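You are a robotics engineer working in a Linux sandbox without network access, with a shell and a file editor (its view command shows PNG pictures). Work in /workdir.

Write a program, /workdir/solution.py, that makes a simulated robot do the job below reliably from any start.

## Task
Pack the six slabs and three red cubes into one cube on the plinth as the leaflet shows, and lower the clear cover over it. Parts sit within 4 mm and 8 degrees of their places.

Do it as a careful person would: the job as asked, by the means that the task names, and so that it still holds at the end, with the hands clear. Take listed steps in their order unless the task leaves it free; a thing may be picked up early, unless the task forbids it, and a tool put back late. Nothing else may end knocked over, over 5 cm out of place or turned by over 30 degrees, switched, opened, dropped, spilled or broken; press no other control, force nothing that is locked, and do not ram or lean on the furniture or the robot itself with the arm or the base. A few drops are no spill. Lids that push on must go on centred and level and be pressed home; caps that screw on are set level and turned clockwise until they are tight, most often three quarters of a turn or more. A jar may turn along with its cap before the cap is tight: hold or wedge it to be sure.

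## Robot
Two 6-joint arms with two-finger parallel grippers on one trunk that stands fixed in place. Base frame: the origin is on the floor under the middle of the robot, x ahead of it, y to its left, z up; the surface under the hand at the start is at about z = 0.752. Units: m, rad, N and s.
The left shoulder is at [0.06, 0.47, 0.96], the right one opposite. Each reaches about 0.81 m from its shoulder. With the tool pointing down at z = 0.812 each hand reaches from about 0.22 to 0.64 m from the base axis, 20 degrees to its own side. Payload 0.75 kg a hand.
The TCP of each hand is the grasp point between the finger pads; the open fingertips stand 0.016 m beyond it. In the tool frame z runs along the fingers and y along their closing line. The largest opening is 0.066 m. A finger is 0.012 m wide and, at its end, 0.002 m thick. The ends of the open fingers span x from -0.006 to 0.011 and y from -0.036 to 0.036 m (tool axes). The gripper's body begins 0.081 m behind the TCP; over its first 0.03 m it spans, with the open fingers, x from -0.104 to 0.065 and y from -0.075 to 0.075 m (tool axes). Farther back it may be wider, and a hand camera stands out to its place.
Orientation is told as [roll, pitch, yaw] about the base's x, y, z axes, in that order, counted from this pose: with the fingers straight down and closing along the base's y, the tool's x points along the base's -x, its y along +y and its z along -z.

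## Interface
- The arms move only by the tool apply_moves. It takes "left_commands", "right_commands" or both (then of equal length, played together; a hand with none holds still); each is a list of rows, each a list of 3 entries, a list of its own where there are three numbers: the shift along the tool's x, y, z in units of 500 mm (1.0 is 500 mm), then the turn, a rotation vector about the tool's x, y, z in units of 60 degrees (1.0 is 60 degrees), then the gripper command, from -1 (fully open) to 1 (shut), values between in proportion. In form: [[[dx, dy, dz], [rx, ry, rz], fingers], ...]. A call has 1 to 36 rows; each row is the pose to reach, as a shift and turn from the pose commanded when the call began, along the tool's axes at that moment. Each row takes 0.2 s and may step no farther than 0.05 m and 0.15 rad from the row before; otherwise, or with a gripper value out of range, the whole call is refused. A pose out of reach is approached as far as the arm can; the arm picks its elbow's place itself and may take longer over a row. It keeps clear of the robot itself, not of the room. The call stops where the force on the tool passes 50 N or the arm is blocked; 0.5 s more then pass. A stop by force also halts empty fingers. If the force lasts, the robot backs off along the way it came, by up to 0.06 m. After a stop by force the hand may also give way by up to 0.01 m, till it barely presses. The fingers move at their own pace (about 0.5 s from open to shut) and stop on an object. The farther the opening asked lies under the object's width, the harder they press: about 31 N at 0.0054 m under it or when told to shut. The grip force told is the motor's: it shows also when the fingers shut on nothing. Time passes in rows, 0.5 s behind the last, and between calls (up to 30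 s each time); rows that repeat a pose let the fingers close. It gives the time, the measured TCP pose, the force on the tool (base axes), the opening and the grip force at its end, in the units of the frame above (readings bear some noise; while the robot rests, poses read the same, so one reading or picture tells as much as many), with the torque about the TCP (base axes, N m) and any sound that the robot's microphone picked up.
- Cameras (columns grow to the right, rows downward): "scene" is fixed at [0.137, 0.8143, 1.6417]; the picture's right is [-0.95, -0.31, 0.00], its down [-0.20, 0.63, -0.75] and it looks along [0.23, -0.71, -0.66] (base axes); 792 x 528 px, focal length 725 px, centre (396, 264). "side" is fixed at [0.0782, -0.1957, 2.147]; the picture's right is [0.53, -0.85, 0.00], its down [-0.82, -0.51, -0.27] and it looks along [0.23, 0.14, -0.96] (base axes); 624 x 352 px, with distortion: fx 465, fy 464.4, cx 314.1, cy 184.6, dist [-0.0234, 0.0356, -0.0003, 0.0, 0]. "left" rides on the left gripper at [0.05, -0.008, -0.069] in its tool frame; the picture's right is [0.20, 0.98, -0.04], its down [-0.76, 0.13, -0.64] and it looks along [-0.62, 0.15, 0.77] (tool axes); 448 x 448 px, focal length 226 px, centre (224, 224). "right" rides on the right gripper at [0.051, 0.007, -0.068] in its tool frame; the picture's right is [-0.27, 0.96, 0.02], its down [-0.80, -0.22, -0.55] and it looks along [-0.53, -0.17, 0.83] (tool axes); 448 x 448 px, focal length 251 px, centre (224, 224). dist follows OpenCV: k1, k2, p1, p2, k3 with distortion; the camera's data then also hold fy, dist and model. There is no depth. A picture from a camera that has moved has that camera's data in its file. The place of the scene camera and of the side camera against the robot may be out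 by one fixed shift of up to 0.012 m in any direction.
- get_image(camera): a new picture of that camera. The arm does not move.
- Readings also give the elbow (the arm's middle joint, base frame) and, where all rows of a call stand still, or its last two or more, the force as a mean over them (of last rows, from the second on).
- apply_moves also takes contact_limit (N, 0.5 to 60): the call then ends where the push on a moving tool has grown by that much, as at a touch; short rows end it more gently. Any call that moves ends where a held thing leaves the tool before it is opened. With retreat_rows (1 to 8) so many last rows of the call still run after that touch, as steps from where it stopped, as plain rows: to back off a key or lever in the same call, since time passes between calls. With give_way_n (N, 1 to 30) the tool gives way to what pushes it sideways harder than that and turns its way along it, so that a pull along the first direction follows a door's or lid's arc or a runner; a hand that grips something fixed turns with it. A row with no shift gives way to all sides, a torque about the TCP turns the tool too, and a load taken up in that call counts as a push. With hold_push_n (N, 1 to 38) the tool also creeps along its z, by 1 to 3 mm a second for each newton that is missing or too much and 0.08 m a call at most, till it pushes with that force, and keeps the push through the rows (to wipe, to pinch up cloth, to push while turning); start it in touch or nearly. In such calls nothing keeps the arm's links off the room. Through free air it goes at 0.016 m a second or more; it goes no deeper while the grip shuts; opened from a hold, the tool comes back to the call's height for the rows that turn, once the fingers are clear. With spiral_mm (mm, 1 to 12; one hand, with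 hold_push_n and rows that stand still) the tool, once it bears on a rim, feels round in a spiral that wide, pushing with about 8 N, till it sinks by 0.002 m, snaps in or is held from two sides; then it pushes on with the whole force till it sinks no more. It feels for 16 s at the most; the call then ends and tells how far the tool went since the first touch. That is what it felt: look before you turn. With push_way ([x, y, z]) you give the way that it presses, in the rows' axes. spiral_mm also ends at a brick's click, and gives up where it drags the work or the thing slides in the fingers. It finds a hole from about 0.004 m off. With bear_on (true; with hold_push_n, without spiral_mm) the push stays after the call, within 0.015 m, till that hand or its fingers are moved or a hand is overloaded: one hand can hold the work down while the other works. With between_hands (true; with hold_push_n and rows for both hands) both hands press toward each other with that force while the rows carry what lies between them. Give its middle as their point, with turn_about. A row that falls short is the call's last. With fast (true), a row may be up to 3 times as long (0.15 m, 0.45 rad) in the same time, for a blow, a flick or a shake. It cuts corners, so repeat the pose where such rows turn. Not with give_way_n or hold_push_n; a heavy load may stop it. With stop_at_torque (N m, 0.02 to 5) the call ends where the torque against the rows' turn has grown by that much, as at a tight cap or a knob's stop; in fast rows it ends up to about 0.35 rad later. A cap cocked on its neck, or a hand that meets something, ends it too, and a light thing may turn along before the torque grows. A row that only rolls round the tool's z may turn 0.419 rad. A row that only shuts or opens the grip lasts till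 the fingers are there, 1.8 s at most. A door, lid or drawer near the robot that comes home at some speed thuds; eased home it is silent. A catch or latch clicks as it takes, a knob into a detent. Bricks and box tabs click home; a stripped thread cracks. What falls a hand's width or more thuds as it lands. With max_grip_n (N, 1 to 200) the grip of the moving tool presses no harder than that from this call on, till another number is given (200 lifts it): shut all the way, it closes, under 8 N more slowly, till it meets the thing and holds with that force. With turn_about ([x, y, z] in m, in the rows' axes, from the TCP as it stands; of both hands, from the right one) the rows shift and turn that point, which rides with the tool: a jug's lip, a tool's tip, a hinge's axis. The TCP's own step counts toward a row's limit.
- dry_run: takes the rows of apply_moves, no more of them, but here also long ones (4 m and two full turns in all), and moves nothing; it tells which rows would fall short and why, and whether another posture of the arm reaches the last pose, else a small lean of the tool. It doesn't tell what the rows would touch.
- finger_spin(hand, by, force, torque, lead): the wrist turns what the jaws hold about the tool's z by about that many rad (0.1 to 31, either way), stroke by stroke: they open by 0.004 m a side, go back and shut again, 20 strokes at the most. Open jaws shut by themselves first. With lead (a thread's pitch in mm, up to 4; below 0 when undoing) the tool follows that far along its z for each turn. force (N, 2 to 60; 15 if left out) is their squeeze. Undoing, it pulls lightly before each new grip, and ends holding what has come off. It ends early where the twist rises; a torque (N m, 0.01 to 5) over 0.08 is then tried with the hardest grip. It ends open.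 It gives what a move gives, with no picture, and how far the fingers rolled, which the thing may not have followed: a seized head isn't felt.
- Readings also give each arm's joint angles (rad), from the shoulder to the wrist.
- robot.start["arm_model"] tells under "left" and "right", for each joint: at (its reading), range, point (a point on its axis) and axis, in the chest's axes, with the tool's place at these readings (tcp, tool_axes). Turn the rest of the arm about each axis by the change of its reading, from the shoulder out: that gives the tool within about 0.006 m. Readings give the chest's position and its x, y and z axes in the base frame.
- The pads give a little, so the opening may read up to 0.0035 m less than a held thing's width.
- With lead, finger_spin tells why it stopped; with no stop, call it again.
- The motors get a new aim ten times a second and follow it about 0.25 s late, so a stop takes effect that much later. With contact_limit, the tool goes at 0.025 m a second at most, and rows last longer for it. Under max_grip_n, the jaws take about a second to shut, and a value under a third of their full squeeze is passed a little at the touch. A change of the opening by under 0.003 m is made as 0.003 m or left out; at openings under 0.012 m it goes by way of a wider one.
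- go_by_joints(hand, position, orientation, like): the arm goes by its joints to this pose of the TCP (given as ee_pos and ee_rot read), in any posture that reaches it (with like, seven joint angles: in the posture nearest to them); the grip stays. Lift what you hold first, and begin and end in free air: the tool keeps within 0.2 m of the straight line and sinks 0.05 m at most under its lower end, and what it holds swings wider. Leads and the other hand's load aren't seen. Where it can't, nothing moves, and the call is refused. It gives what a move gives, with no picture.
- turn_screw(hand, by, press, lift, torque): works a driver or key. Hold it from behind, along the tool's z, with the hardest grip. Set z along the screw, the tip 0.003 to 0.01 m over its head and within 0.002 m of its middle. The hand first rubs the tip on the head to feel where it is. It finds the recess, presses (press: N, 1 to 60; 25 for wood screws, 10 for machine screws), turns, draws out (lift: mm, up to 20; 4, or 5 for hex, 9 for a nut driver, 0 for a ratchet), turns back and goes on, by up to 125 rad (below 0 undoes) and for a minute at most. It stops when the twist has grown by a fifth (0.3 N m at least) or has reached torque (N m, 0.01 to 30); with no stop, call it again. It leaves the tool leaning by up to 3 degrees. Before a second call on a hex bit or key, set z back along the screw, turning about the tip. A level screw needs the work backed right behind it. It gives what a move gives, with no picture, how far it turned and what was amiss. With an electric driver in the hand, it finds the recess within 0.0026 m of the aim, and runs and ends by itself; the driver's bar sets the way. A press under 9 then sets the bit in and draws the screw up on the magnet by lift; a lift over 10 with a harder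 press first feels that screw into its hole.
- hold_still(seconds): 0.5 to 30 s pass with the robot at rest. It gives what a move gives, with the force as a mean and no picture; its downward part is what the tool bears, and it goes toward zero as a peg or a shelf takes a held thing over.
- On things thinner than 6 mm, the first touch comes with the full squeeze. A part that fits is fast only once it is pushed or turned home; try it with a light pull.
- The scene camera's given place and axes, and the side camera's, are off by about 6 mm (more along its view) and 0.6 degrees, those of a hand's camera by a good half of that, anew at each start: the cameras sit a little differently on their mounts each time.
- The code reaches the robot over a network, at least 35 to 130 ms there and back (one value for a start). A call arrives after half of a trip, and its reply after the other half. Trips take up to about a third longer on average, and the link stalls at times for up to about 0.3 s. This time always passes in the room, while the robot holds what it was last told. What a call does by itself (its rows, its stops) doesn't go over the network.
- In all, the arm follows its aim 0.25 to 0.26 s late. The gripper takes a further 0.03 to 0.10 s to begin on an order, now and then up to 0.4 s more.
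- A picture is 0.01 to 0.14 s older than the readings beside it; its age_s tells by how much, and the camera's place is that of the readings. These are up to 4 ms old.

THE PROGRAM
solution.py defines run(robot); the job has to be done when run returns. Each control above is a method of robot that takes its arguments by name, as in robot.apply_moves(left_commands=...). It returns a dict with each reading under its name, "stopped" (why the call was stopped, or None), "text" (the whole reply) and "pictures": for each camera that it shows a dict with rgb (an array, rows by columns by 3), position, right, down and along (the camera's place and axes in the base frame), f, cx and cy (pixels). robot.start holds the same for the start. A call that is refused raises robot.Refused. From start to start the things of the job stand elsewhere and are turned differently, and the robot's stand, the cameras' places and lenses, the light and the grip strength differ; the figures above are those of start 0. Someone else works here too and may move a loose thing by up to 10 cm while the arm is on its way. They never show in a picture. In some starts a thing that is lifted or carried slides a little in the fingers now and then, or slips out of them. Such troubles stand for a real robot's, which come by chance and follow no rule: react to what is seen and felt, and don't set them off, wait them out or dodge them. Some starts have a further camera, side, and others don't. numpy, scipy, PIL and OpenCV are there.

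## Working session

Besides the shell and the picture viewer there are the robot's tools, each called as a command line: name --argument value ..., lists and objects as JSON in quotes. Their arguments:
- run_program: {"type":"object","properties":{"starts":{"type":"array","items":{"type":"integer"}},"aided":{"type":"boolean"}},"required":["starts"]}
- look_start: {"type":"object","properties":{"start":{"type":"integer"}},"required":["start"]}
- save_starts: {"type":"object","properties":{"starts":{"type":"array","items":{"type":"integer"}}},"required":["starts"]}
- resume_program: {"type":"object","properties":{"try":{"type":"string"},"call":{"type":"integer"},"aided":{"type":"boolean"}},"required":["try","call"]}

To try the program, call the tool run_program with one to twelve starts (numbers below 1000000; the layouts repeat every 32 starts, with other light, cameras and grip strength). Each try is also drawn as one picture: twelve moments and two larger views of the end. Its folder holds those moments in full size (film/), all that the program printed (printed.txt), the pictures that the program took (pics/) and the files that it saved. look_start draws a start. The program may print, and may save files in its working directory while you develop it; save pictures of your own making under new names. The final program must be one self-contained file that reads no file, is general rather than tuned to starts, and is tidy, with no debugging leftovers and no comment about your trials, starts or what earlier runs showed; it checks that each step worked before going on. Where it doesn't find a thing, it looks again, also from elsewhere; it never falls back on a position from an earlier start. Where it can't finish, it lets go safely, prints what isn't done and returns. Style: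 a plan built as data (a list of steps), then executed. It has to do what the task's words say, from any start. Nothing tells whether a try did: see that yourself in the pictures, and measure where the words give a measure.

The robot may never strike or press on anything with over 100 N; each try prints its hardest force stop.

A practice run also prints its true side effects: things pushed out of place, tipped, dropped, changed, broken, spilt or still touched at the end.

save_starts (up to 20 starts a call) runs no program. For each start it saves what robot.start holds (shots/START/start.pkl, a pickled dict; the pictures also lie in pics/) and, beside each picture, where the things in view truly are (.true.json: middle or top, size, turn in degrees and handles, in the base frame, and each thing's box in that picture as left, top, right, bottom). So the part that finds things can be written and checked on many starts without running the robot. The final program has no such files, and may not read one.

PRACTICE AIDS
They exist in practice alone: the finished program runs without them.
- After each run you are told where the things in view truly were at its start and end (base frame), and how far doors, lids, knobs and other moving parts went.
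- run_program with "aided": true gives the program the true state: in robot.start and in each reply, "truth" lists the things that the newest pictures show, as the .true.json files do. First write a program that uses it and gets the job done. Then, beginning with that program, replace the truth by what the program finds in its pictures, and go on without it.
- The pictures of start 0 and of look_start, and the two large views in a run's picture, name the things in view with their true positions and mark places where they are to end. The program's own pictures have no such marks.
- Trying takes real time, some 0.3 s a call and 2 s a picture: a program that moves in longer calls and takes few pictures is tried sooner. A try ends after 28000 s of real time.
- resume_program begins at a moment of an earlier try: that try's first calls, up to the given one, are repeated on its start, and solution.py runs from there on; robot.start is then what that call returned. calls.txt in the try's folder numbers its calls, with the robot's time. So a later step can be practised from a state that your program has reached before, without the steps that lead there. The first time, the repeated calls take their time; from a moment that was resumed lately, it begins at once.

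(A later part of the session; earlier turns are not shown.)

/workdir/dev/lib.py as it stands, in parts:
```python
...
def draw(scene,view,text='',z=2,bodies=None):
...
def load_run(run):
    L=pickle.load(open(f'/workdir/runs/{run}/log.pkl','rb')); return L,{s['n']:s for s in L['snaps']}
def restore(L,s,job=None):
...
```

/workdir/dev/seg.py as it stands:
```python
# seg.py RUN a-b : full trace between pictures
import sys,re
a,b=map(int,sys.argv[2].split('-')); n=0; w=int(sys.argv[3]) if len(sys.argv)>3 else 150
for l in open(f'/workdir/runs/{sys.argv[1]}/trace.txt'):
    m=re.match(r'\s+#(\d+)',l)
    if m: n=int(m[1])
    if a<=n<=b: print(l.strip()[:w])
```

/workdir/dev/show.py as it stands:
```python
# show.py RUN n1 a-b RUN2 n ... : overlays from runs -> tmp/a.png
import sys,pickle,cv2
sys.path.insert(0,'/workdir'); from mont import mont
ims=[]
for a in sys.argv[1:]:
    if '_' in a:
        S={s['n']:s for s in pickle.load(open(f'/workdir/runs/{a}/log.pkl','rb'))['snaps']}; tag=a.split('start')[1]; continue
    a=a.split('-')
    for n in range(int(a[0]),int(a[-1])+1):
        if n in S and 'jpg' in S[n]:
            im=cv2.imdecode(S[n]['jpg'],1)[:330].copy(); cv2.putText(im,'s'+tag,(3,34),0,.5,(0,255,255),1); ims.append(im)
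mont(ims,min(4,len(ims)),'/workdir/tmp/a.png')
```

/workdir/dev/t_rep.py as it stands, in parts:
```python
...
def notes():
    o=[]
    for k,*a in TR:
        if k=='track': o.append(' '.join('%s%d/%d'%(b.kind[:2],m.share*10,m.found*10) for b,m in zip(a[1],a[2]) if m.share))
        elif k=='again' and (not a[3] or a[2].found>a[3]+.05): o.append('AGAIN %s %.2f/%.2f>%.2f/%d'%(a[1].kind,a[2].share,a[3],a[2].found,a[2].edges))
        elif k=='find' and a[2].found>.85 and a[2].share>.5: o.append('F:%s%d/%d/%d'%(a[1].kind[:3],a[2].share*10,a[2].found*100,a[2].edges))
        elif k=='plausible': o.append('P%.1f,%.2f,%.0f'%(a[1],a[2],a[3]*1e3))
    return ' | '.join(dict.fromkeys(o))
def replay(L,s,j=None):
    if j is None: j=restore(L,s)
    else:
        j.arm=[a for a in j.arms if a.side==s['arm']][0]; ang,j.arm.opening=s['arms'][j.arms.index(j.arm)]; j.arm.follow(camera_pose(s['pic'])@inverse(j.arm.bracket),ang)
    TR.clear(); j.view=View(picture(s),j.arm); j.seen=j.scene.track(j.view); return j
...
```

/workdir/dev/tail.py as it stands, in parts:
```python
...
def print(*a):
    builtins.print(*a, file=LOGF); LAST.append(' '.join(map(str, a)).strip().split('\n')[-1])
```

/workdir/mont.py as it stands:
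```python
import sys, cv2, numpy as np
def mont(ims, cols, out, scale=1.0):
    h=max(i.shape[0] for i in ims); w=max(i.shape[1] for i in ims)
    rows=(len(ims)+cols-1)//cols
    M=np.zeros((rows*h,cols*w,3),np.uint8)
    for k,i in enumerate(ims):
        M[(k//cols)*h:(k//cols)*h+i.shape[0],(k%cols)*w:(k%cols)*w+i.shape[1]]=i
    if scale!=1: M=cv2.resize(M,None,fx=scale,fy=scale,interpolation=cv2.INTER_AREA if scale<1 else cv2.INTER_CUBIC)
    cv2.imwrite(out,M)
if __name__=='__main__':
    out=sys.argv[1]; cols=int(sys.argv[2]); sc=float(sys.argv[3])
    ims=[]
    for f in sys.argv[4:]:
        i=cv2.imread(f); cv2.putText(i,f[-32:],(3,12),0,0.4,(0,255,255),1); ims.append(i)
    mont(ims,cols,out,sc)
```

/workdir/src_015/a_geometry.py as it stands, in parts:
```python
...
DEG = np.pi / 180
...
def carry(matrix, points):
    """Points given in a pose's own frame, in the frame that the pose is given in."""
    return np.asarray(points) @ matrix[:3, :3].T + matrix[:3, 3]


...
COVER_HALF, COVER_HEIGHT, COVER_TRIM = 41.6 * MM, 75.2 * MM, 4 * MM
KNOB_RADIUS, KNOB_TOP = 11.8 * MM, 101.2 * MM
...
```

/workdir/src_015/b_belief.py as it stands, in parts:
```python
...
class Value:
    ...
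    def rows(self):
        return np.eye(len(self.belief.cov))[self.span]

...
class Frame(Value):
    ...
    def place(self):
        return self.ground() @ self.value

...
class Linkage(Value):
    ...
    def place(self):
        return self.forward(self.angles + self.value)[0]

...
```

View /workdir/tmp/a.png

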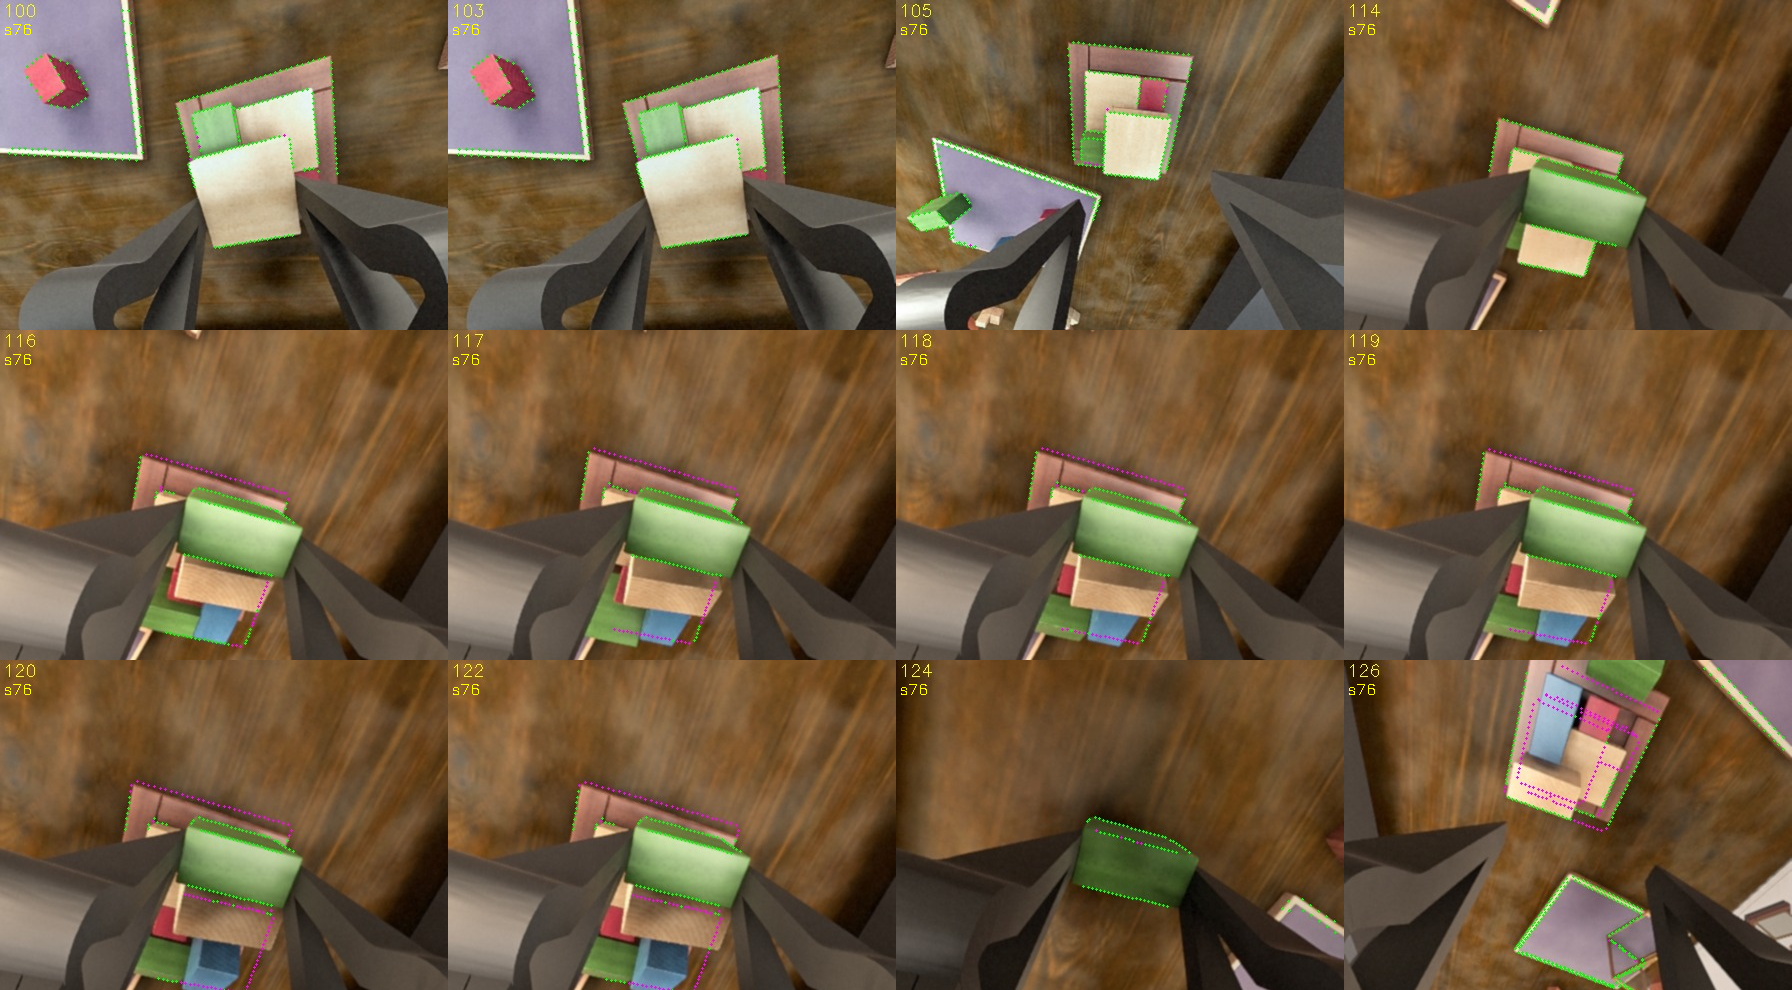

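```bash
cd /workdir && python3 dev/seg.py 015_start33 112-117 150; python3 dev/seg.py 015_start33 128-138 150 | grep -v '^#'; python3 dev/seg.py 015_start33 182-211 130; python3 dev/show.py 015_start33 114 115 116 186 190 194 198 202 206 210 240 249
```

```text
#112 c334 l k13 bl2/0 gr7/8 pl2/9 cr1/6 cr4/9 re10/8 bo4/8 bo0/9 | gr7/8 pl2/9 cr1/6 cr4/9 re10/9 bo4/8 bo0/9 | AGAIN green 0.78/0.81>0.98/7
miss [0.3 0.4 0.9] [0.5 -0.6 0.2] held [2.8 -0.3 25.3] [16.7 0.1]
#113 c336 l k13 bl5/4 gr7/9 pl2/9 cr1/9 cr4/9 re10/9 bo3/9 | gr7/9 pl2/9 cr1/9 cr4/9 re10/9 bo3/9
miss [-1.2 0.2 0.3] [0.9 -0.3 0.1] held [3.4 -0.4 24.8] [15.8 0.0]
#114 c338 l k13 bl4/5 gr7/9 pl2/9 cr1/9 cr5/5 re10/9 bo3/8 | gr7/9 pl2/9 cr1/9 re10/9 bo3/8
miss [-0.7 1.0 -5.0] [-0.6 0.7 -0.3] held [3.0 -0.4 24.2] [17.1 0.1]
#115 c340 l k13 bl4/5 gr7/9 pl2/9 cr1/9 cr5/3 re10/9 bo3/8 | gr7/9 pl2/9 cr1/9 re10/9 bo3/8
miss [0.2 1.0 -4.5] [-0.9 0.6 -0.5] held [3.0 -0.4 24.4] [17.3 0.0]
#116 c342 l k13 bl4/5 gr7/9 pl2/9 cr1/9 cr5/1 re10/9 bo3/8 | gr7/8 pl2/9 cr1/9 re10/9 bo3/8
miss [0.4 1.6 -4.2] [-0.8 0.6 -0.5] held [2.9 -0.4 24.6] [17.3 0.0]
Setback in 'pack the green part at cell (0, 0, 1)': the part caught on something
STEP pack the green part at cell (0, 0, 1) call 342 k 0.968
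#117 c346 l k13 gr7/9 pl4/9 bo2/4 | gr7/9 pl4/9
miss [1.2 0.4 1.6] [-0.1 -0.0 -0.1] held [8.6 -0.3 21.2] [-9.3 0.0]
miss [0.1 0.2 0.1] [0.1 0.3 -0.1] held [8.5 -0.3 21.3] [-9.3 -0.0]
miss [0.2 0.6 1.2] [0.1 0.3 -0.2] held [8.5 -0.3 21.3] [-9.1 -0.0]
miss [1.0 4.2 -0.8] [0.1 0.3 -0.2] held [8.5 -0.3 21.3] [-9.1 -0.0]
miss [2.0 2.2 -0.2] [-0.5 -0.4 0.2] held [8.5 -0.3 21.3] [-9.1 -0.0]
miss [1.9 2.2 -0.2] [-0.6 -0.5 0.2] held [8.5 -0.3 21.3] [-9.1 -0.0]
miss [0.9 2.0 -0.2] [-0.6 -0.6 0.2] held [8.5 -0.3 21.3] [-9.1 -0.0]
miss [0.7 1.7 -0.2] [-0.7 -0.7 -0.0] held [8.5 -0.3 21.3] [-9.1 -0.0]
miss [0.2 2.0 -0.0] [-1.0 -0.9 -2.5] held [8.5 -0.3 21.3] [-9.1 0.0]
#182 c536 r k13 bl4/9 gr3/9 pl3/4 co6/8 cr7/6 re7/9 bo1/9 | bl4/9 gr3/9 co6/8 cr7/6 re6/9 bo1/9
miss [-1.4 1.9 0.8] [0.1 0.1 0.5] held [-2.6 -0.3 65.6] [7.4 -0.5]
#183 c538 r k13 bl4/9 pl3/7 co6/7 cr7/5 re7/9 bo1/9
miss [-0.6 -1.0 0.7] [-0.5 0.4 0.5] held [-2.6 -0.3 65.7] [7.4 -0.6]
#184 c540 r k13 bl4/9 pl3/7 co6/7 cr5/6 re7/9 bo0/9
miss [0.3 1.0 1.5] [0.1 -0.0 0.1] held [-2.6 -0.3 65.7] [7.4 -0.6]
#185 c541 r k13 bl4/9 pl3/7 co6/7 cr5/6 re7/9 bo0/9
miss [0.3 1.0 -2.3] [-0.0 0.0 0.1] held [-2.6 -0.3 65.7] [7.4 -0.6]
#186 c543 r k13 bl4/9 pl1/9 co6/7 cr5/5 re7/9 bo0/9
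miss [-0.1 0.5 -0.8] [-0.1 0.0 0.2] held [-2.6 -0.3 65.7] [7.4 -0.7]
#187 c544 r k13 bl4/9 pl1/9 co6/7 cr5/5 re7/9 bo0/9
miss [-0.1 0.5 -4.6] [-0.1 0.0 0.3] held [-2.6 -0.3 65.7] [7.4 -0.7]
#188 c546 r k13 bl3/9 gr1/9 pl1/9 co6/7 cr7/5 re7/9 | bl3/9 gr1/9 pl1/9 co6/7 re7/9 | AGAIN plinth 0.76/0.65>0.83/13
miss [-0.5 -0.4 -1.5] [-0.2 -0.0 0.2] held [-2.6 -0.3 65.7] [7.4 -0.7]
#189 c547 r k13 bl3/9 gr1/9 pl1/9 co6/7 cr7/5 re7/9
miss [-0.7 -0.6 -5.6] [-0.2 -0.0 0.2] held [-2.6 -0.3 65.7] [7.4 -0.7]
#190 c549 r k13 bl4/9 pl1/9 co6/7 cr7/5 re9/7
miss [-1.1 -1.9 -4.4] [-0.5 0.2 0.1] held [-2.6 -0.2 65.7] [7.4 -0.7]
#191 c551 r k13 bl4/9 pl1/9 co6/8 cr7/5 re7/9
miss [-0.0 -0.9 -5.4] [-0.2 -0.2 -0.0] held [-2.3 -0.2 65.2] [7.4 -0.7]
#192 c553 r k13 bl5/9 gr3/9 pl4/8 co6/7 cr7/7 re6/9 bo2/9
#193 c555 r k13 bl4/9 pl2/7 co6/7 cr5/6 re7/9 bo1/9
miss [0.8 -0.3 4.1] [0.4 -0.3 -0.1] held [-2.2 -0.2 64.9] [7.3 -0.6]
#194 c557 r k13 bl5/9 gr2/9 pl3/7 co6/7 cr7/7 re6/9 bo1/9
miss [1.3 1.1 1.9] [0.2 -0.3 -0.1] held [-2.2 -0.2 64.9] [7.3 -0.6]
#195 c559 r k13 bl4/9 pl2/8 co6/7 cr5/6 re6/9 bo0/9
miss [0.2 0.9 3.9] [0.2 -0.3 0.1] held [-2.2 -0.2 64.8] [7.3 -0.6]
#196 c561 r k13 bl4/9 gr1/9 pl1/9 co6/7 cr5/6 re6/9 bo0/9
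miss [-1.7 2.1 3.1] [0.3 0.0 0.1] held [-2.2 -0.2 64.9] [7.3 -0.6]
#197 c562 r k13 bl4/9 gr1/9 pl1/9 co6/7 cr4/6 re6/9 bo0/9
miss [-1.8 2.1 -0.9] [0.3 -0.0 0.2] held [-2.2 -0.2 64.9] [7.3 -0.6]
#198 c564 r k13 bl4/9 pl3/7 co6/7 cr5/6 re7/9 bo0/9
miss [1.1 0.2 -1.2] [0.1 -0.2 -0.1] held [-2.2 -0.2 64.8] [7.3 -0.6]
#199 c566 r k13 bl3/9 pl2/7 co6/7 cr4/6 re7/9
miss [1.5 -0.5 1.3] [0.0 -0.3 -0.2] held [-2.2 -0.2 64.8] [7.3 -0.6]
#200 c568 r k13 bl3/9 pl2/7 co6/7 cr4/6 re7/9
miss [1.5 -0.5 1.5] [0.0 -0.2 -0.3] held [-2.2 -0.2 64.8] [7.3 -0.6]
#201 c570 r k13 bl4/9 pl1/9 co6/7 cr5/6 re7/9
miss [0.1 0.4 1.0] [0.0 -0.3 -0.1] held [-2.2 -0.2 64.7] [7.3 -0.6]
#202 c571 r k13 bl4/9 pl1/9 co6/7 cr5/6 re7/9
miss [0.1 0.4 -3.0] [0.0 -0.3 -0.1] held [-2.2 -0.2 64.7] [7.3 -0.6]
#203 c573 r k13 bl4/9 gr1/9 pl1/9 co6/7 cr5/6 re7/9
miss [-0.4 0.5 -3.1] [-0.0 -0.3 -0.1] held [-2.2 -0.2 64.7] [7.3 -0.6]
#204 c575 r k13 bl4/9 gr1/9 pl1/9 co6/7 cr5/5 re7/9
miss [-1.0 -0.4 -3.1] [-0.2 -0.2 -0.1] held [-2.2 -0.2 64.7] [7.3 -0.6]
#205 c577 r k13 bl4/9 gr1/9 pl1/9 co6/7 cr5/6 re7/9
miss [-0.9 -0.2 -3.0] [-0.2 -0.2 -0.1] held [-2.2 -0.1 64.7] [7.3 -0.6]
#206 c579 r k13 bl4/9 gr1/9 pl1/9 co6/7 cr5/6 re6/9
miss [-0.0 1.2 -2.3] [0.3 -0.5 -0.3] held [-2.2 -0.1 64.8] [7.3 -0.6]
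#207 c581 r k13 bl4/9 gr1/9 pl1/9 co6/7 cr5/6 re7/9
miss [-0.6 0.1 -1.7] [0.1 -0.4 -0.2] held [-2.2 -0.2 64.7] [7.3 -0.6]
#208 c582 r k13 bl4/9 gr1/9 pl1/9 co6/7 cr5/6 re7/9
miss [-0.6 0.1 -5.7] [0.0 -0.4 -0.1] held [-2.2 -0.2 64.8] [7.3 -0.6]
#209 c584 r k13 bl3/9 pl1/9 co6/7 cr7/5 re10/6
miss [-2.2 -3.0 -4.9] [-0.5 -0.1 -0.0] held [-2.2 -0.2 64.7] [7.3 -0.6]
#210 c586 r k13 bl3/8 pl2/8 co6/8 cr7/5 re10/4 | bl3/8 pl2/8 co6/8 cr7/5
miss [0.8 -3.4 -3.4] [-0.5 -0.3 -0.4] held [-1.0 -0.0 64.0] [6.9 -0.7]
#211 c588 r k13 bl4/9 pl1/7 co6/8 cr7/6 re7/5 | bl4/8 pl1/9 co6/8 cr7/6
miss [-1.2 -3.1 -19.7] [-2.1 1.0 0.3] held [-0.8 0.1 64.1] [6.7 -0.6]
Setback in 'lower the cover over the cube': the cover caught on something
STEP square up the cube call 588 k 0.967
```

View /workdir/tmp/a.png

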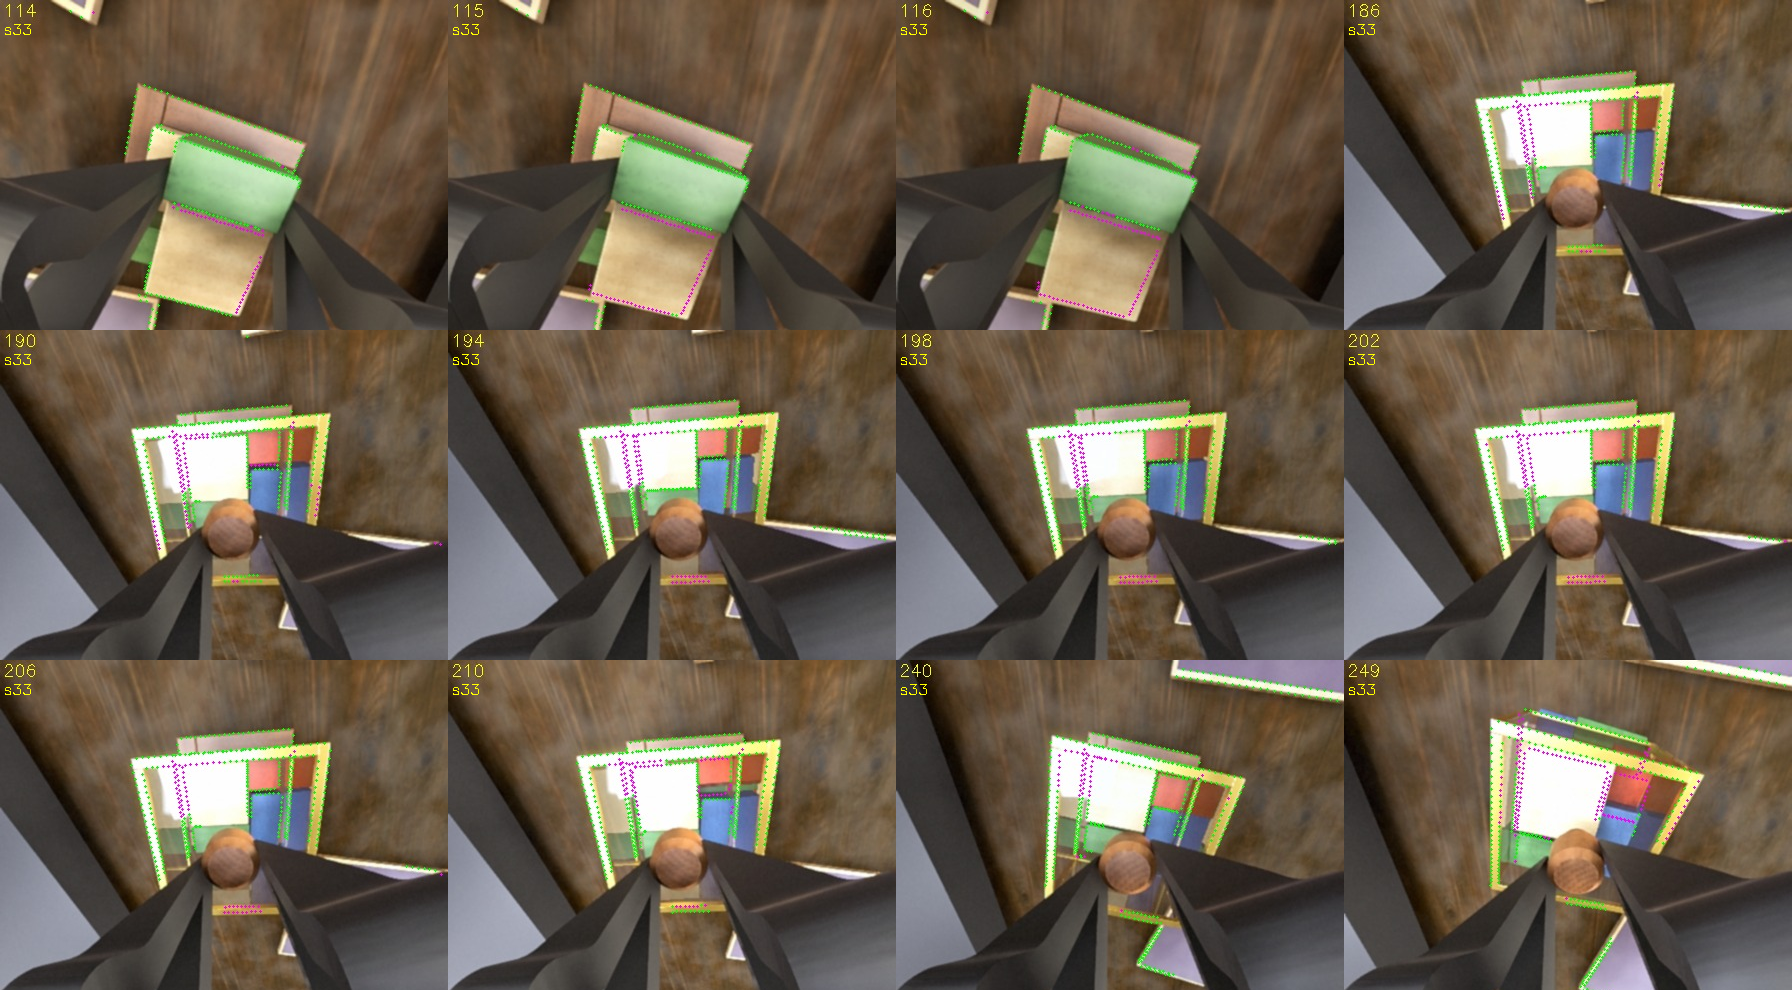

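```bash
cd /workdir && python3 dev/seg.py 015_start33 224-256 130; python3 dev/show.py 015_start33 243 244 245 246 247 248 249 250 251 252 253 254
```

```text
#224 c637 r k13 pl0/9 co10/8 bo2/9
#225 c640 r k13 co7/8 bo0/9
miss [0.6 -0.3 -1.7] [-0.2 0.2 0.0]
#226 c642 r k13 co6/8
miss [0.1 -0.1 -0.6] [-0.0 0.2 0.2]
gripped [22.8 22.2]
#227 c645 r k13 bl4/9 gr3/9 pl2/9 co6/8 cr8/7 re10/9 bo2/9 bo1/9
#228 c647 r k13 bl4/8 gr2/9 pl2/9 co6/7 cr7/7 re7/9 bo2/9 bo1/9
miss [-1.2 1.0 1.5] [-0.2 0.2 0.0] held [-4.6 0.1 63.3] [8.4 -1.0]
#229 c649 r k13 bl3/9 gr2/9 pl2/9 co6/8 cr5/7 re6/9 bo2/9 bo1/9
miss [-0.0 1.1 2.3] [0.1 0.2 0.1] held [-4.6 0.0 63.2] [8.5 -0.9]
#230 c650 r k13 bl3/9 gr2/9 pl2/9 co6/8 cr5/7 re6/9 bo2/9 bo1/9
miss [-0.0 1.0 -1.7] [0.0 0.1 0.2] held [-4.6 0.0 63.2] [8.5 -0.9]
#231 c652 r k13 bl2/9 gr2/9 pl1/9 co6/8 cr5/6 re7/9 bo2/9 bo1/9
miss [1.2 0.3 -0.5] [0.1 0.1 0.0] held [-4.6 0.0 63.2] [8.5 -0.9]
#232 c654 r k13 bl2/8 gr2/9 pl1/9 co6/8 cr5/6 re7/9 bo2/9 bo1/9
miss [1.2 0.4 0.3] [0.2 -0.1 -0.1] held [-4.6 0.0 63.2] [8.5 -0.9]
#233 c656 r k13 bl2/9 gr2/9 pl1/9 co6/7 cr5/6 re7/9 bo2/9 bo2/9 | AGAIN cover 0.64/0.74>0.83/15
miss [0.9 0.1 1.7] [0.2 -0.1 0.1] held [-4.7 0.1 63.7] [8.5 -1.0]
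#234 c657 r k13 bl3/8 gr2/9 pl1/9 co6/7 cr5/6 re8/9 bo2/9 bo2/9 | AGAIN cover 0.64/0.75>0.83/15
miss [0.9 0.2 -2.4] [0.2 -0.1 0.1] held [-4.7 0.1 63.6] [8.5 -1.0]
#235 c659 r k13 bl3/8 gr2/9 pl1/9 co6/7 cr5/6 re7/9 bo2/9 bo2/9
miss [0.9 0.1 -2.8] [0.2 -0.2 0.0] held [-4.6 0.0 63.3] [8.5 -0.9]
#236 c661 r k13 bl3/9 gr2/9 pl1/9 co6/8 cr5/6 re7/9 bo2/9 bo2/9
miss [0.5 0.1 -2.9] [0.1 -0.2 0.1] held [-4.6 0.0 63.2] [8.5 -0.9]
#237 c663 r k13 bl3/9 gr2/9 pl1/9 co6/8 cr6/5 re9/9 bo2/9 bo2/9
miss [0.1 -1.2 -2.5] [-0.1 -0.2 0.0] held [-4.6 0.0 63.2] [8.5 -0.9]
#238 c665 r k13 bl3/9 gr2/9 pl1/9 co6/8 cr8/4 re9/9 bo2/9 bo2/9 | bl3/9 gr2/9 pl1/9 co6/8 re9/9 bo2/9 bo2/9 | AGAIN plinth 0.96/0.
miss [-0.2 -1.9 -2.2] [-0.4 -0.1 0.1] held [-4.5 0.0 63.3] [8.4 -0.9]
#239 c667 r k13 bl3/9 gr2/9 pl1/9 co6/8 cr6/6 re9/9 bo2/9 bo2/9
miss [-0.1 -1.3 -2.4] [-0.3 -0.1 0.0] held [-4.5 -0.0 63.2] [8.4 -0.8]
#240 c668 r k13 bl3/9 gr2/9 pl1/9 co6/7 cr5/6 re9/9 bo2/9 bo2/9 | AGAIN cover 0.64/0.75>0.83/14
miss [-0.1 -1.3 -5.9] [-0.3 -0.1 0.2] held [-4.6 0.0 63.6] [8.4 -0.9]
#241 c670 r k13 bl3/9 gr2/9 pl1/9 co6/7 cr5/6 re9/9 bo2/9 bo2/9
miss [-0.1 -1.2 -6.4] [-0.4 -0.2 0.2] held [-4.4 0.0 63.3] [8.4 -0.8]
#242 c672 r k13 bl3/5 gr2/4 pl1/9 co6/8 cr5/5 re7/6 bo0/9 bo2/9 | bl3/6 pl1/9 co6/8 re7/6 bo0/9 bo2/9 | AGAIN plinth 0.93/0.43>0.8
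miss [-0.2 0.6 8.7] [0.9 -1.1 -0.1] held [-4.0 0.0 63.4] [8.1 -0.8]
#243 c674 r k13 bl2/9 gr2/9 pl1/1 co5/8 cr5/5 re7/8 bo1/9 | bl2/9 gr2/9 co5/8 re9/8 bo1/9 | AGAIN plinth 0.93/0.61>0.75/12
miss [0.3 0.6 9.7] [1.2 -1.3 -0.2] held [-4.0 0.0 63.4] [8.0 -0.7]
#244 c676 r k13 bl3/9 gr2/9 pl1/1 co6/8 cr5/5 re9/9 bo0/9 bo2/9 | bl3/9 gr2/9 co6/8 cr5/5 re9/9 bo0/9 bo2/9
miss [-0.3 -0.1 4.3] [1.2 -1.0 0.1] held [-4.0 0.0 63.4] [8.1 -0.7]
#245 c678 r k13 bl3/9 gr2/9 pl1/1 co6/8 cr5/5 re7/9 bo0/9 bo1/9 | bl3/9 gr2/9 co6/8 cr5/6 re7/9 bo0/9 bo1/9
miss [0.4 0.8 2.0] [1.5 -1.1 0.3] held [-4.0 0.1 63.4] [8.1 -0.7]
#246 c680 r k13 bl2/9 gr2/9 pl1/0 co4/8 cr5/5 re9/7 bo2/9 | bl2/9 gr2/9 co4/8 cr5/5 re9/9 bo2/9 | bl2/9 gr1/9 co4/8 re9/8 bo2/9 | 
miss [-0.1 -0.0 1.7] [0.5 -0.4 0.3] held [-3.9 0.1 63.5] [8.0 -0.7]
#247 c682 r k13 bl1/2 gr2/4 pl1/6 co4/7 cr7/4 re9/2 bo1/9 bo2/9 | co4/7 bo1/9 bo2/9 | AGAIN cover 0.51/0.78>0.89/9 | AGAIN plinth 
#248 c683 r k13 gr2/4 co5/8 cr7/3 re9/2 bo1/9 bo2/9 | co5/8 bo1/9 bo2/9 | AGAIN plinth 0.94/0.00>0.00/0
#249 c684 r k13 bl1/0 gr2/7 co5/5 cr8/4 re10/1 bo0/9 bo2/9 | gr2/8 bo0/9 bo2/9 | AGAIN cover 0.61/0.00>0.75/9
miss [2.0 -17.0 -11.3] [-12.6 -3.0 0.0] held [6.4 0.9 63.3] [-3.4 -0.1]
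Setback in 'lower the cover over the cube': the work has moved
STEP lower the cover over the cube call 684 k 0.967
#250 c687 r k13 co7/6 bo1/9 | AGAIN cover 0.72/0.67>0.96/15
#251 c689 r k13 co7/9 bo1/9
miss [-0.8 -2.8 -2.4] [-0.4 0.6 -0.3] held [5.9 1.9 63.9] [-2.1 -2.5]
#252 c691 r k13 co7/9 bo0/9
miss [0.7 -0.4 -0.5] [-0.2 -0.1 -0.3] held [5.9 1.9 63.9] [-2.1 -2.6]
#253 c699 r k13 bl6/5 gr6/0 pl3/8 co3/8 cr10/1 re8/4 bo0/9 bo8/9 | bl6/5 pl3/8 co3/8 bo0/9 bo8/9
#254 c701 r k13 bl6/5 gr9/3 pl3/9 co1/5 cr9/2 re6/3 bo4/9 bo3/9 | bl6/5 pl3/8 co1/5 bo4/9 bo3/9 | bl6/5 pl3/8 bo4/9 bo3/9
#255 c704 r k12 bl7/5 gr10/1 cr7/3 re6/5 re3/8 bo6/8 bo5/9 | re5/9 bo6/8 bo5/9
#256 c707 r k12 bl6/7 gr7/4 co7/9 cr10/2 re7/4 bo3/8 bo6/9 | bl6/6 co7/9 bo3/8 bo6/9
```

View /workdir/tmp/a.png

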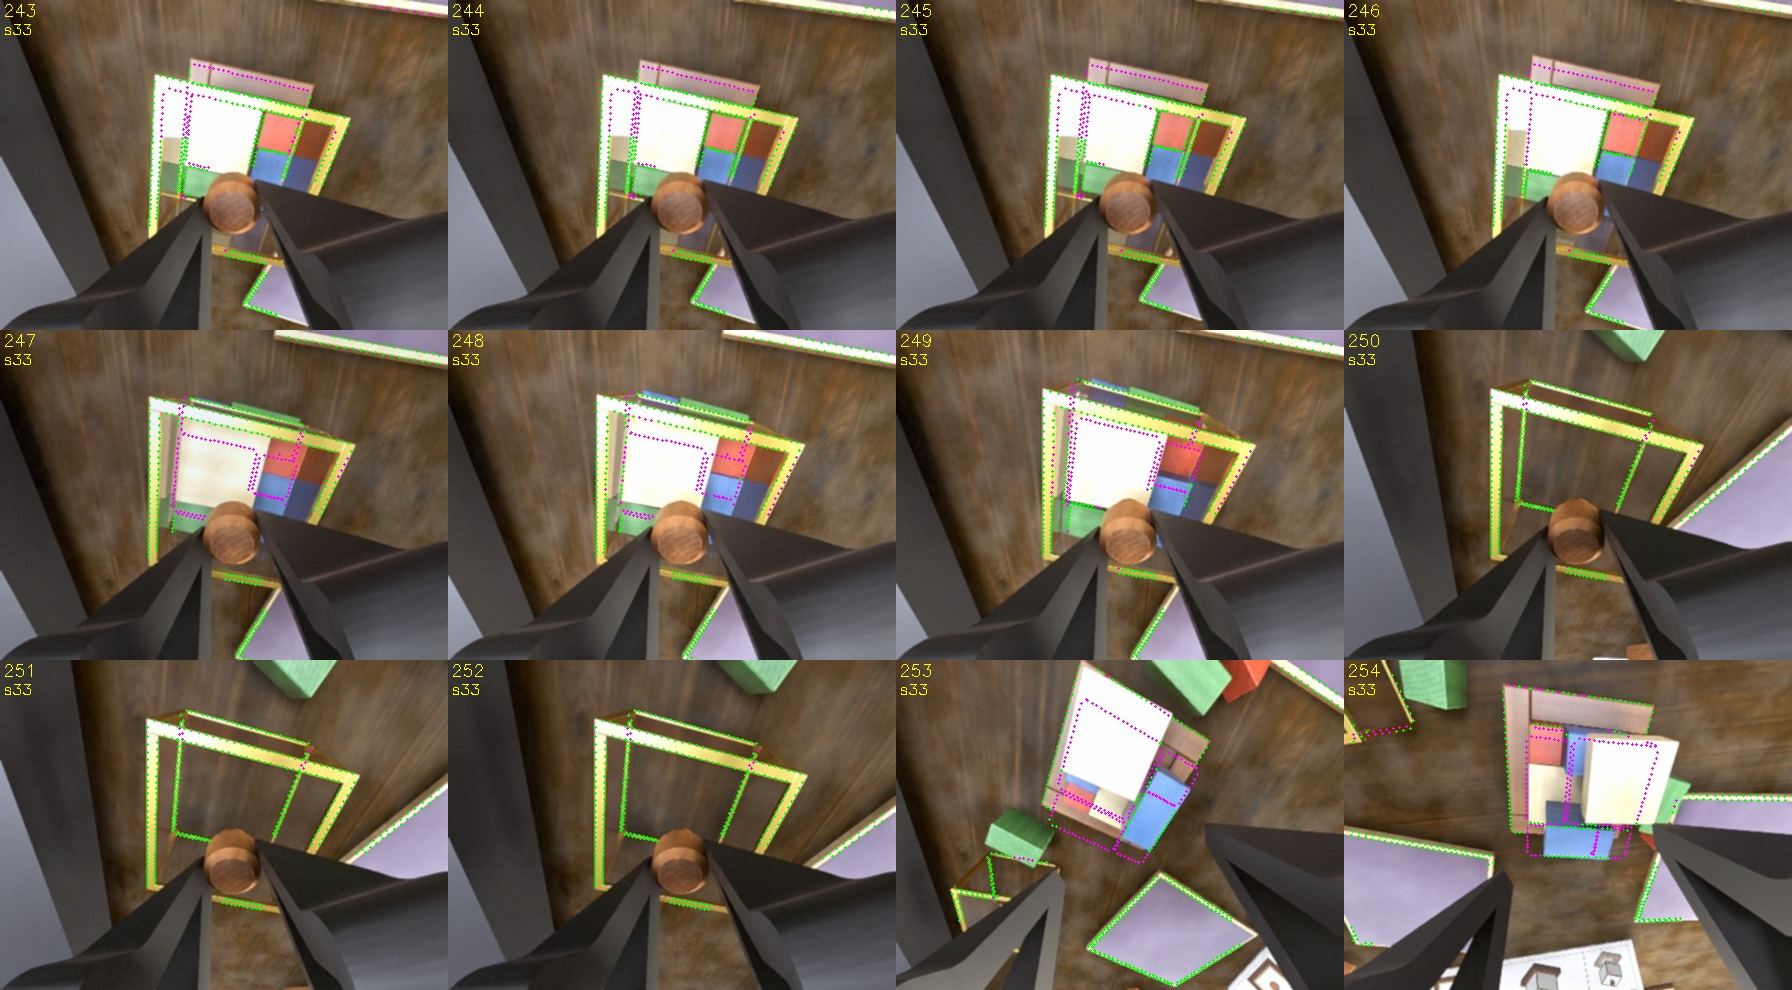

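```bash
cd /workdir/dev && export OPENBLAS_NUM_THREADS=1 && cat > t_ent.py <<'E'
from lib import *
import re
first=True
for run in sys.argv[1:]:
    L,S=load_run(run); j=None; rows=[]
    for n in sorted(S):
        s=S[n]
        if n+1 not in S or not s['truth']: continue
        # state after look n = state stored with n+1 is after the move; so replay is needed; use stored prior of n+1 if the arm did not move
        s2=S[n+1]
        if s2['call']!=s['call']+1: continue
        j=restore(L,s2,j)
        if j.held is not j.cover: continue
        T={t['name']:t for t in s['truth']}
        if 'clear cover' not in T or 'cube puzzle plinth' not in T: continue
        c,p=T['clear cover'],T['cube puzzle plinth']
        if first: print(c); first=False
        k=j.scene.size.value[0]
        cm=carry(j.cover.place(),(KNOB_TOP/2-COVER_HEIGHT/2)*k*Z)
        bel=cm-j.plinth.place()[:3,3]; tru=np.array(c['centre'])-p['centre']
        if bel[2]<.11: continue
        rows.append(np.r_[(tru-bel)@j.arm.tool.place()[:3,:3]*1e3,(tru-bel)*1e3,c['tilt'],np.degrees(np.arccos(j.cover.place()[2,2]))])
    if rows: print(run,j.arm.side,len(rows),np.mean(rows,0).round(1))
E
python3 t_ent.py $(cd ../runs; ls -d 014* 015*)
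```

```text
{'name': 'clear cover', 'centre': [0.369, -0.012, 0.904], 'size': [0.085, 0.085, 0.103], 'yaw': -5.0, 'tilt': 0, 'foot_top_z': [0.852, 0.956]}
014_start32 right 3 [ 0.5  0.4  0.4  0.4  0.5 -0.4  0.   0.3]
014_start34 right 3 [-1.4  1.4  0.1 -0.8 -1.8 -0.3  0.7  0.8]
014_start37 right 3 [-0.3  0.1  0.5 -0.3 -0.  -0.5  1.   0.4]
014_start38 right 3 [ 60.3 205.4 124.7 217.1 -81.5 -87.    0.    0.6]
014_start39 right 3 [-1.4 -0.4  1.  -1.2  0.3 -1.2  0.3  0.3]
014_start40 right 3 [-0.7 -0.   1.2 -0.5  0.  -1.3  0.   0.3]
014_start41 right 10 [ 0.7  0.1  0.4  0.8 -0.1 -0.4  0.5  0.3]
014_start43 right 3 [ 0.4 -0.   1.3  0.5  0.3 -1.2  0.3  0.5]
014_start44 right 3 [-1.3  0.4  1.2 -1.1 -0.5 -1.4  0.7  0.4]
014_start45 right 3 [ 1.1  0.4 -0.7  1.3  0.1  0.5  0.3  0.3]
015_start33 right 9 [-1.   0.7 -0.1  0.8 -0.9 -0.   3.   0.3]
015_start35 right 3 [ 0.6  0.1  0.4 -0.5 -0.3 -0.5  1.   0.5]
015_start36 right 3 [ 0.1  0.   0.1  0.1  0.  -0.1  1.   1. ]
015_start42 right 3 [-1.2  0.3  1.6 -0.5 -0.8 -1.8  0.3  0.5]
015_start46 right 3 [-1.1  1.  -1.   1.5 -0.9  0.6  1.   0.6]
015_start47 right 5 [ 100.2  249.5  111.8  200.5 -190.3  -91.6    0.     0.5]
015_start66 right 6 [ 0.2 -0.1  0.2 -0.2 -0.2 -0.2  0.2  0.3]
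015_start69 right 3 [ 0.2  0.5  0.4  0.1 -0.5 -0.4  0.   0.4]
015_start71 right 3 [ 0.9  0.3  0.5 -0.9 -0.1 -0.6  1.   0.9]
015_start75 right 5 [-0.4 -0.1  1.1 -0.2  0.  -1.1  0.8  0.2]
015_start77 right 3 [-233.2  201.2  122.7  249.8 -201.4  -83.2    0.     0.4]
```

```bash
cd /workdir/dev && export OPENBLAS_NUM_THREADS=1 && cat > t_cov.py <<'E'
from t_rep import *
L,S=load_run(sys.argv[1]); ims=[]
for a in sys.argv[2:]:
    a=a.split('-')
    for n in range(int(a[0]),int(a[-1])+1):
        s=S[n]; j=replay(L,s); T={t['name']:t for t in s['truth']}; c=T.get('clear cover'); p=T.get('cube puzzle plinth')
        k=j.scene.size.value[0]; cm=carry(j.cover.place(),(KNOB_TOP/2-COVER_HEIGHT/2)*k*Z)
        print(n,'true',c and (c['centre'],c['tilt'],c['yaw'],c['foot_top_z']),'bel tilt',j.cover.place()[:2,2]/DEG,'err',(np.array(c['centre'])-p['centre']-cm+j.plinth.place()[:3,3])*1e3 if c and p else '',notes()[:70])
        ims.append(draw(j.scene,j.view,str(n),3)[150:850,350:1150])
mont(ims[:6],min(2,len(ims)),'/workdir/tmp/a.png')
E
python3 t_cov.py 015_start33 178-182 186 189 197 225-228 234 240; python3 t_cov.py 015_start33 180 181 186 234 >/dev/null
```

```text
178 true ([0.505, -0.207, 0.809], 0, -109.0, [0.76, 0.858]) bel tilt [-0.792  0.604] err [-1.65  -0.212  0.057] co10/9 bo6/9
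179 true ([0.505, -0.207, 0.809], 0, -109.0, [0.76, 0.858]) bel tilt [-0.812  0.533] err [-1.587 -0.28   0.001] co7/9 bo3/9
180 true ([0.505, -0.207, 0.809], 0, -109.0, [0.76, 0.858]) bel tilt [-0.824  0.512] err [-1.544 -0.303 -0.02 ] co6/9 bo3/9
181 true ([0.366, 0.004, 0.922], 1, 167.0, [0.873, 0.971]) bel tilt [-1.308 -3.541] err [ 1.63  -1.748  0.993] bl4/9 pl2/7 co6/8 cr7/6 re10/9 bo2/9
182 true ([0.366, 0.001, 0.909], 3, 166.0, [0.857, 0.96]) bel tilt [-0.082  0.266] err [ 1.064 -0.878  1.442] bl4/9 gr3/9 pl4/4 co6/8 cr7/6 re7/9 bo1/9 | bl4/9 gr3/9 co6/8 cr7/6 re
186 true ([0.365, 0.003, 0.893], 4, 167.0, [0.841, 0.945]) bel tilt [-0.041  0.128] err [ 1.353 -0.175  0.837] bl4/9 pl1/9 co6/7 cr5/5 re7/9 bo0/9
189 true ([0.365, 0.003, 0.89], 4, 167.0, [0.838, 0.941]) bel tilt [-0.004  0.017] err [ 0.774 -1.1    0.999] bl3/9 gr1/9 pl1/9 co6/7 cr7/5 re7/9
197 true ([0.366, 0.001, 0.893], 3, 167.0, [0.841, 0.944]) bel tilt [-0.056  0.536] err [ 0.733 -0.876  0.738] bl4/9 gr1/9 pl1/9 co6/7 cr4/6 re6/9 bo0/9
225 true ([0.275, -0.155, 0.798], 0, 90.0, [0.749, 0.847]) bel tilt [-0.343  0.15 ] err [-0.553  0.04  -0.06 ] co7/8 bo0/9
226 true ([0.275, -0.155, 0.798], 0, 90.0, [0.749, 0.847]) bel tilt [-0.31   0.145] err [-0.547  0.041 -0.037] co6/8
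227 true ([0.365, 0.001, 0.917], 0, 77.0, [0.868, 0.966]) bel tilt [-0.654 -1.865] err [ 1.285 -1.191 -0.293] bl4/9 gr3/9 pl2/9 co6/8 cr8/7 re10/9 bo2/9 bo1/9
228 true ([0.366, 0.001, 0.906], 2, 77.0, [0.856, 0.956]) bel tilt [-0.415 -0.159] err [ 1.118 -1.143 -0.881] bl4/8 gr2/9 pl2/9 co6/7 cr7/7 re7/9 bo2/9 bo1/9
234 true ([0.364, 0.002, 0.889], 2, 77.0, [0.838, 0.939]) bel tilt [-0.051  0.252] err [ 0.933 -1.217 -1.144] bl3/8 gr2/9 pl1/9 co6/7 cr5/6 re7/9 bo2/9 bo2/9
240 true ([0.365, 0.004, 0.888], 2, 77.0, [0.837, 0.938]) bel tilt [-0.075 -0.344] err [ 0.978 -0.116 -1.772] bl3/9 gr2/9 pl1/9 co6/8 cr5/6 re9/9 bo2/9 bo2/9
```

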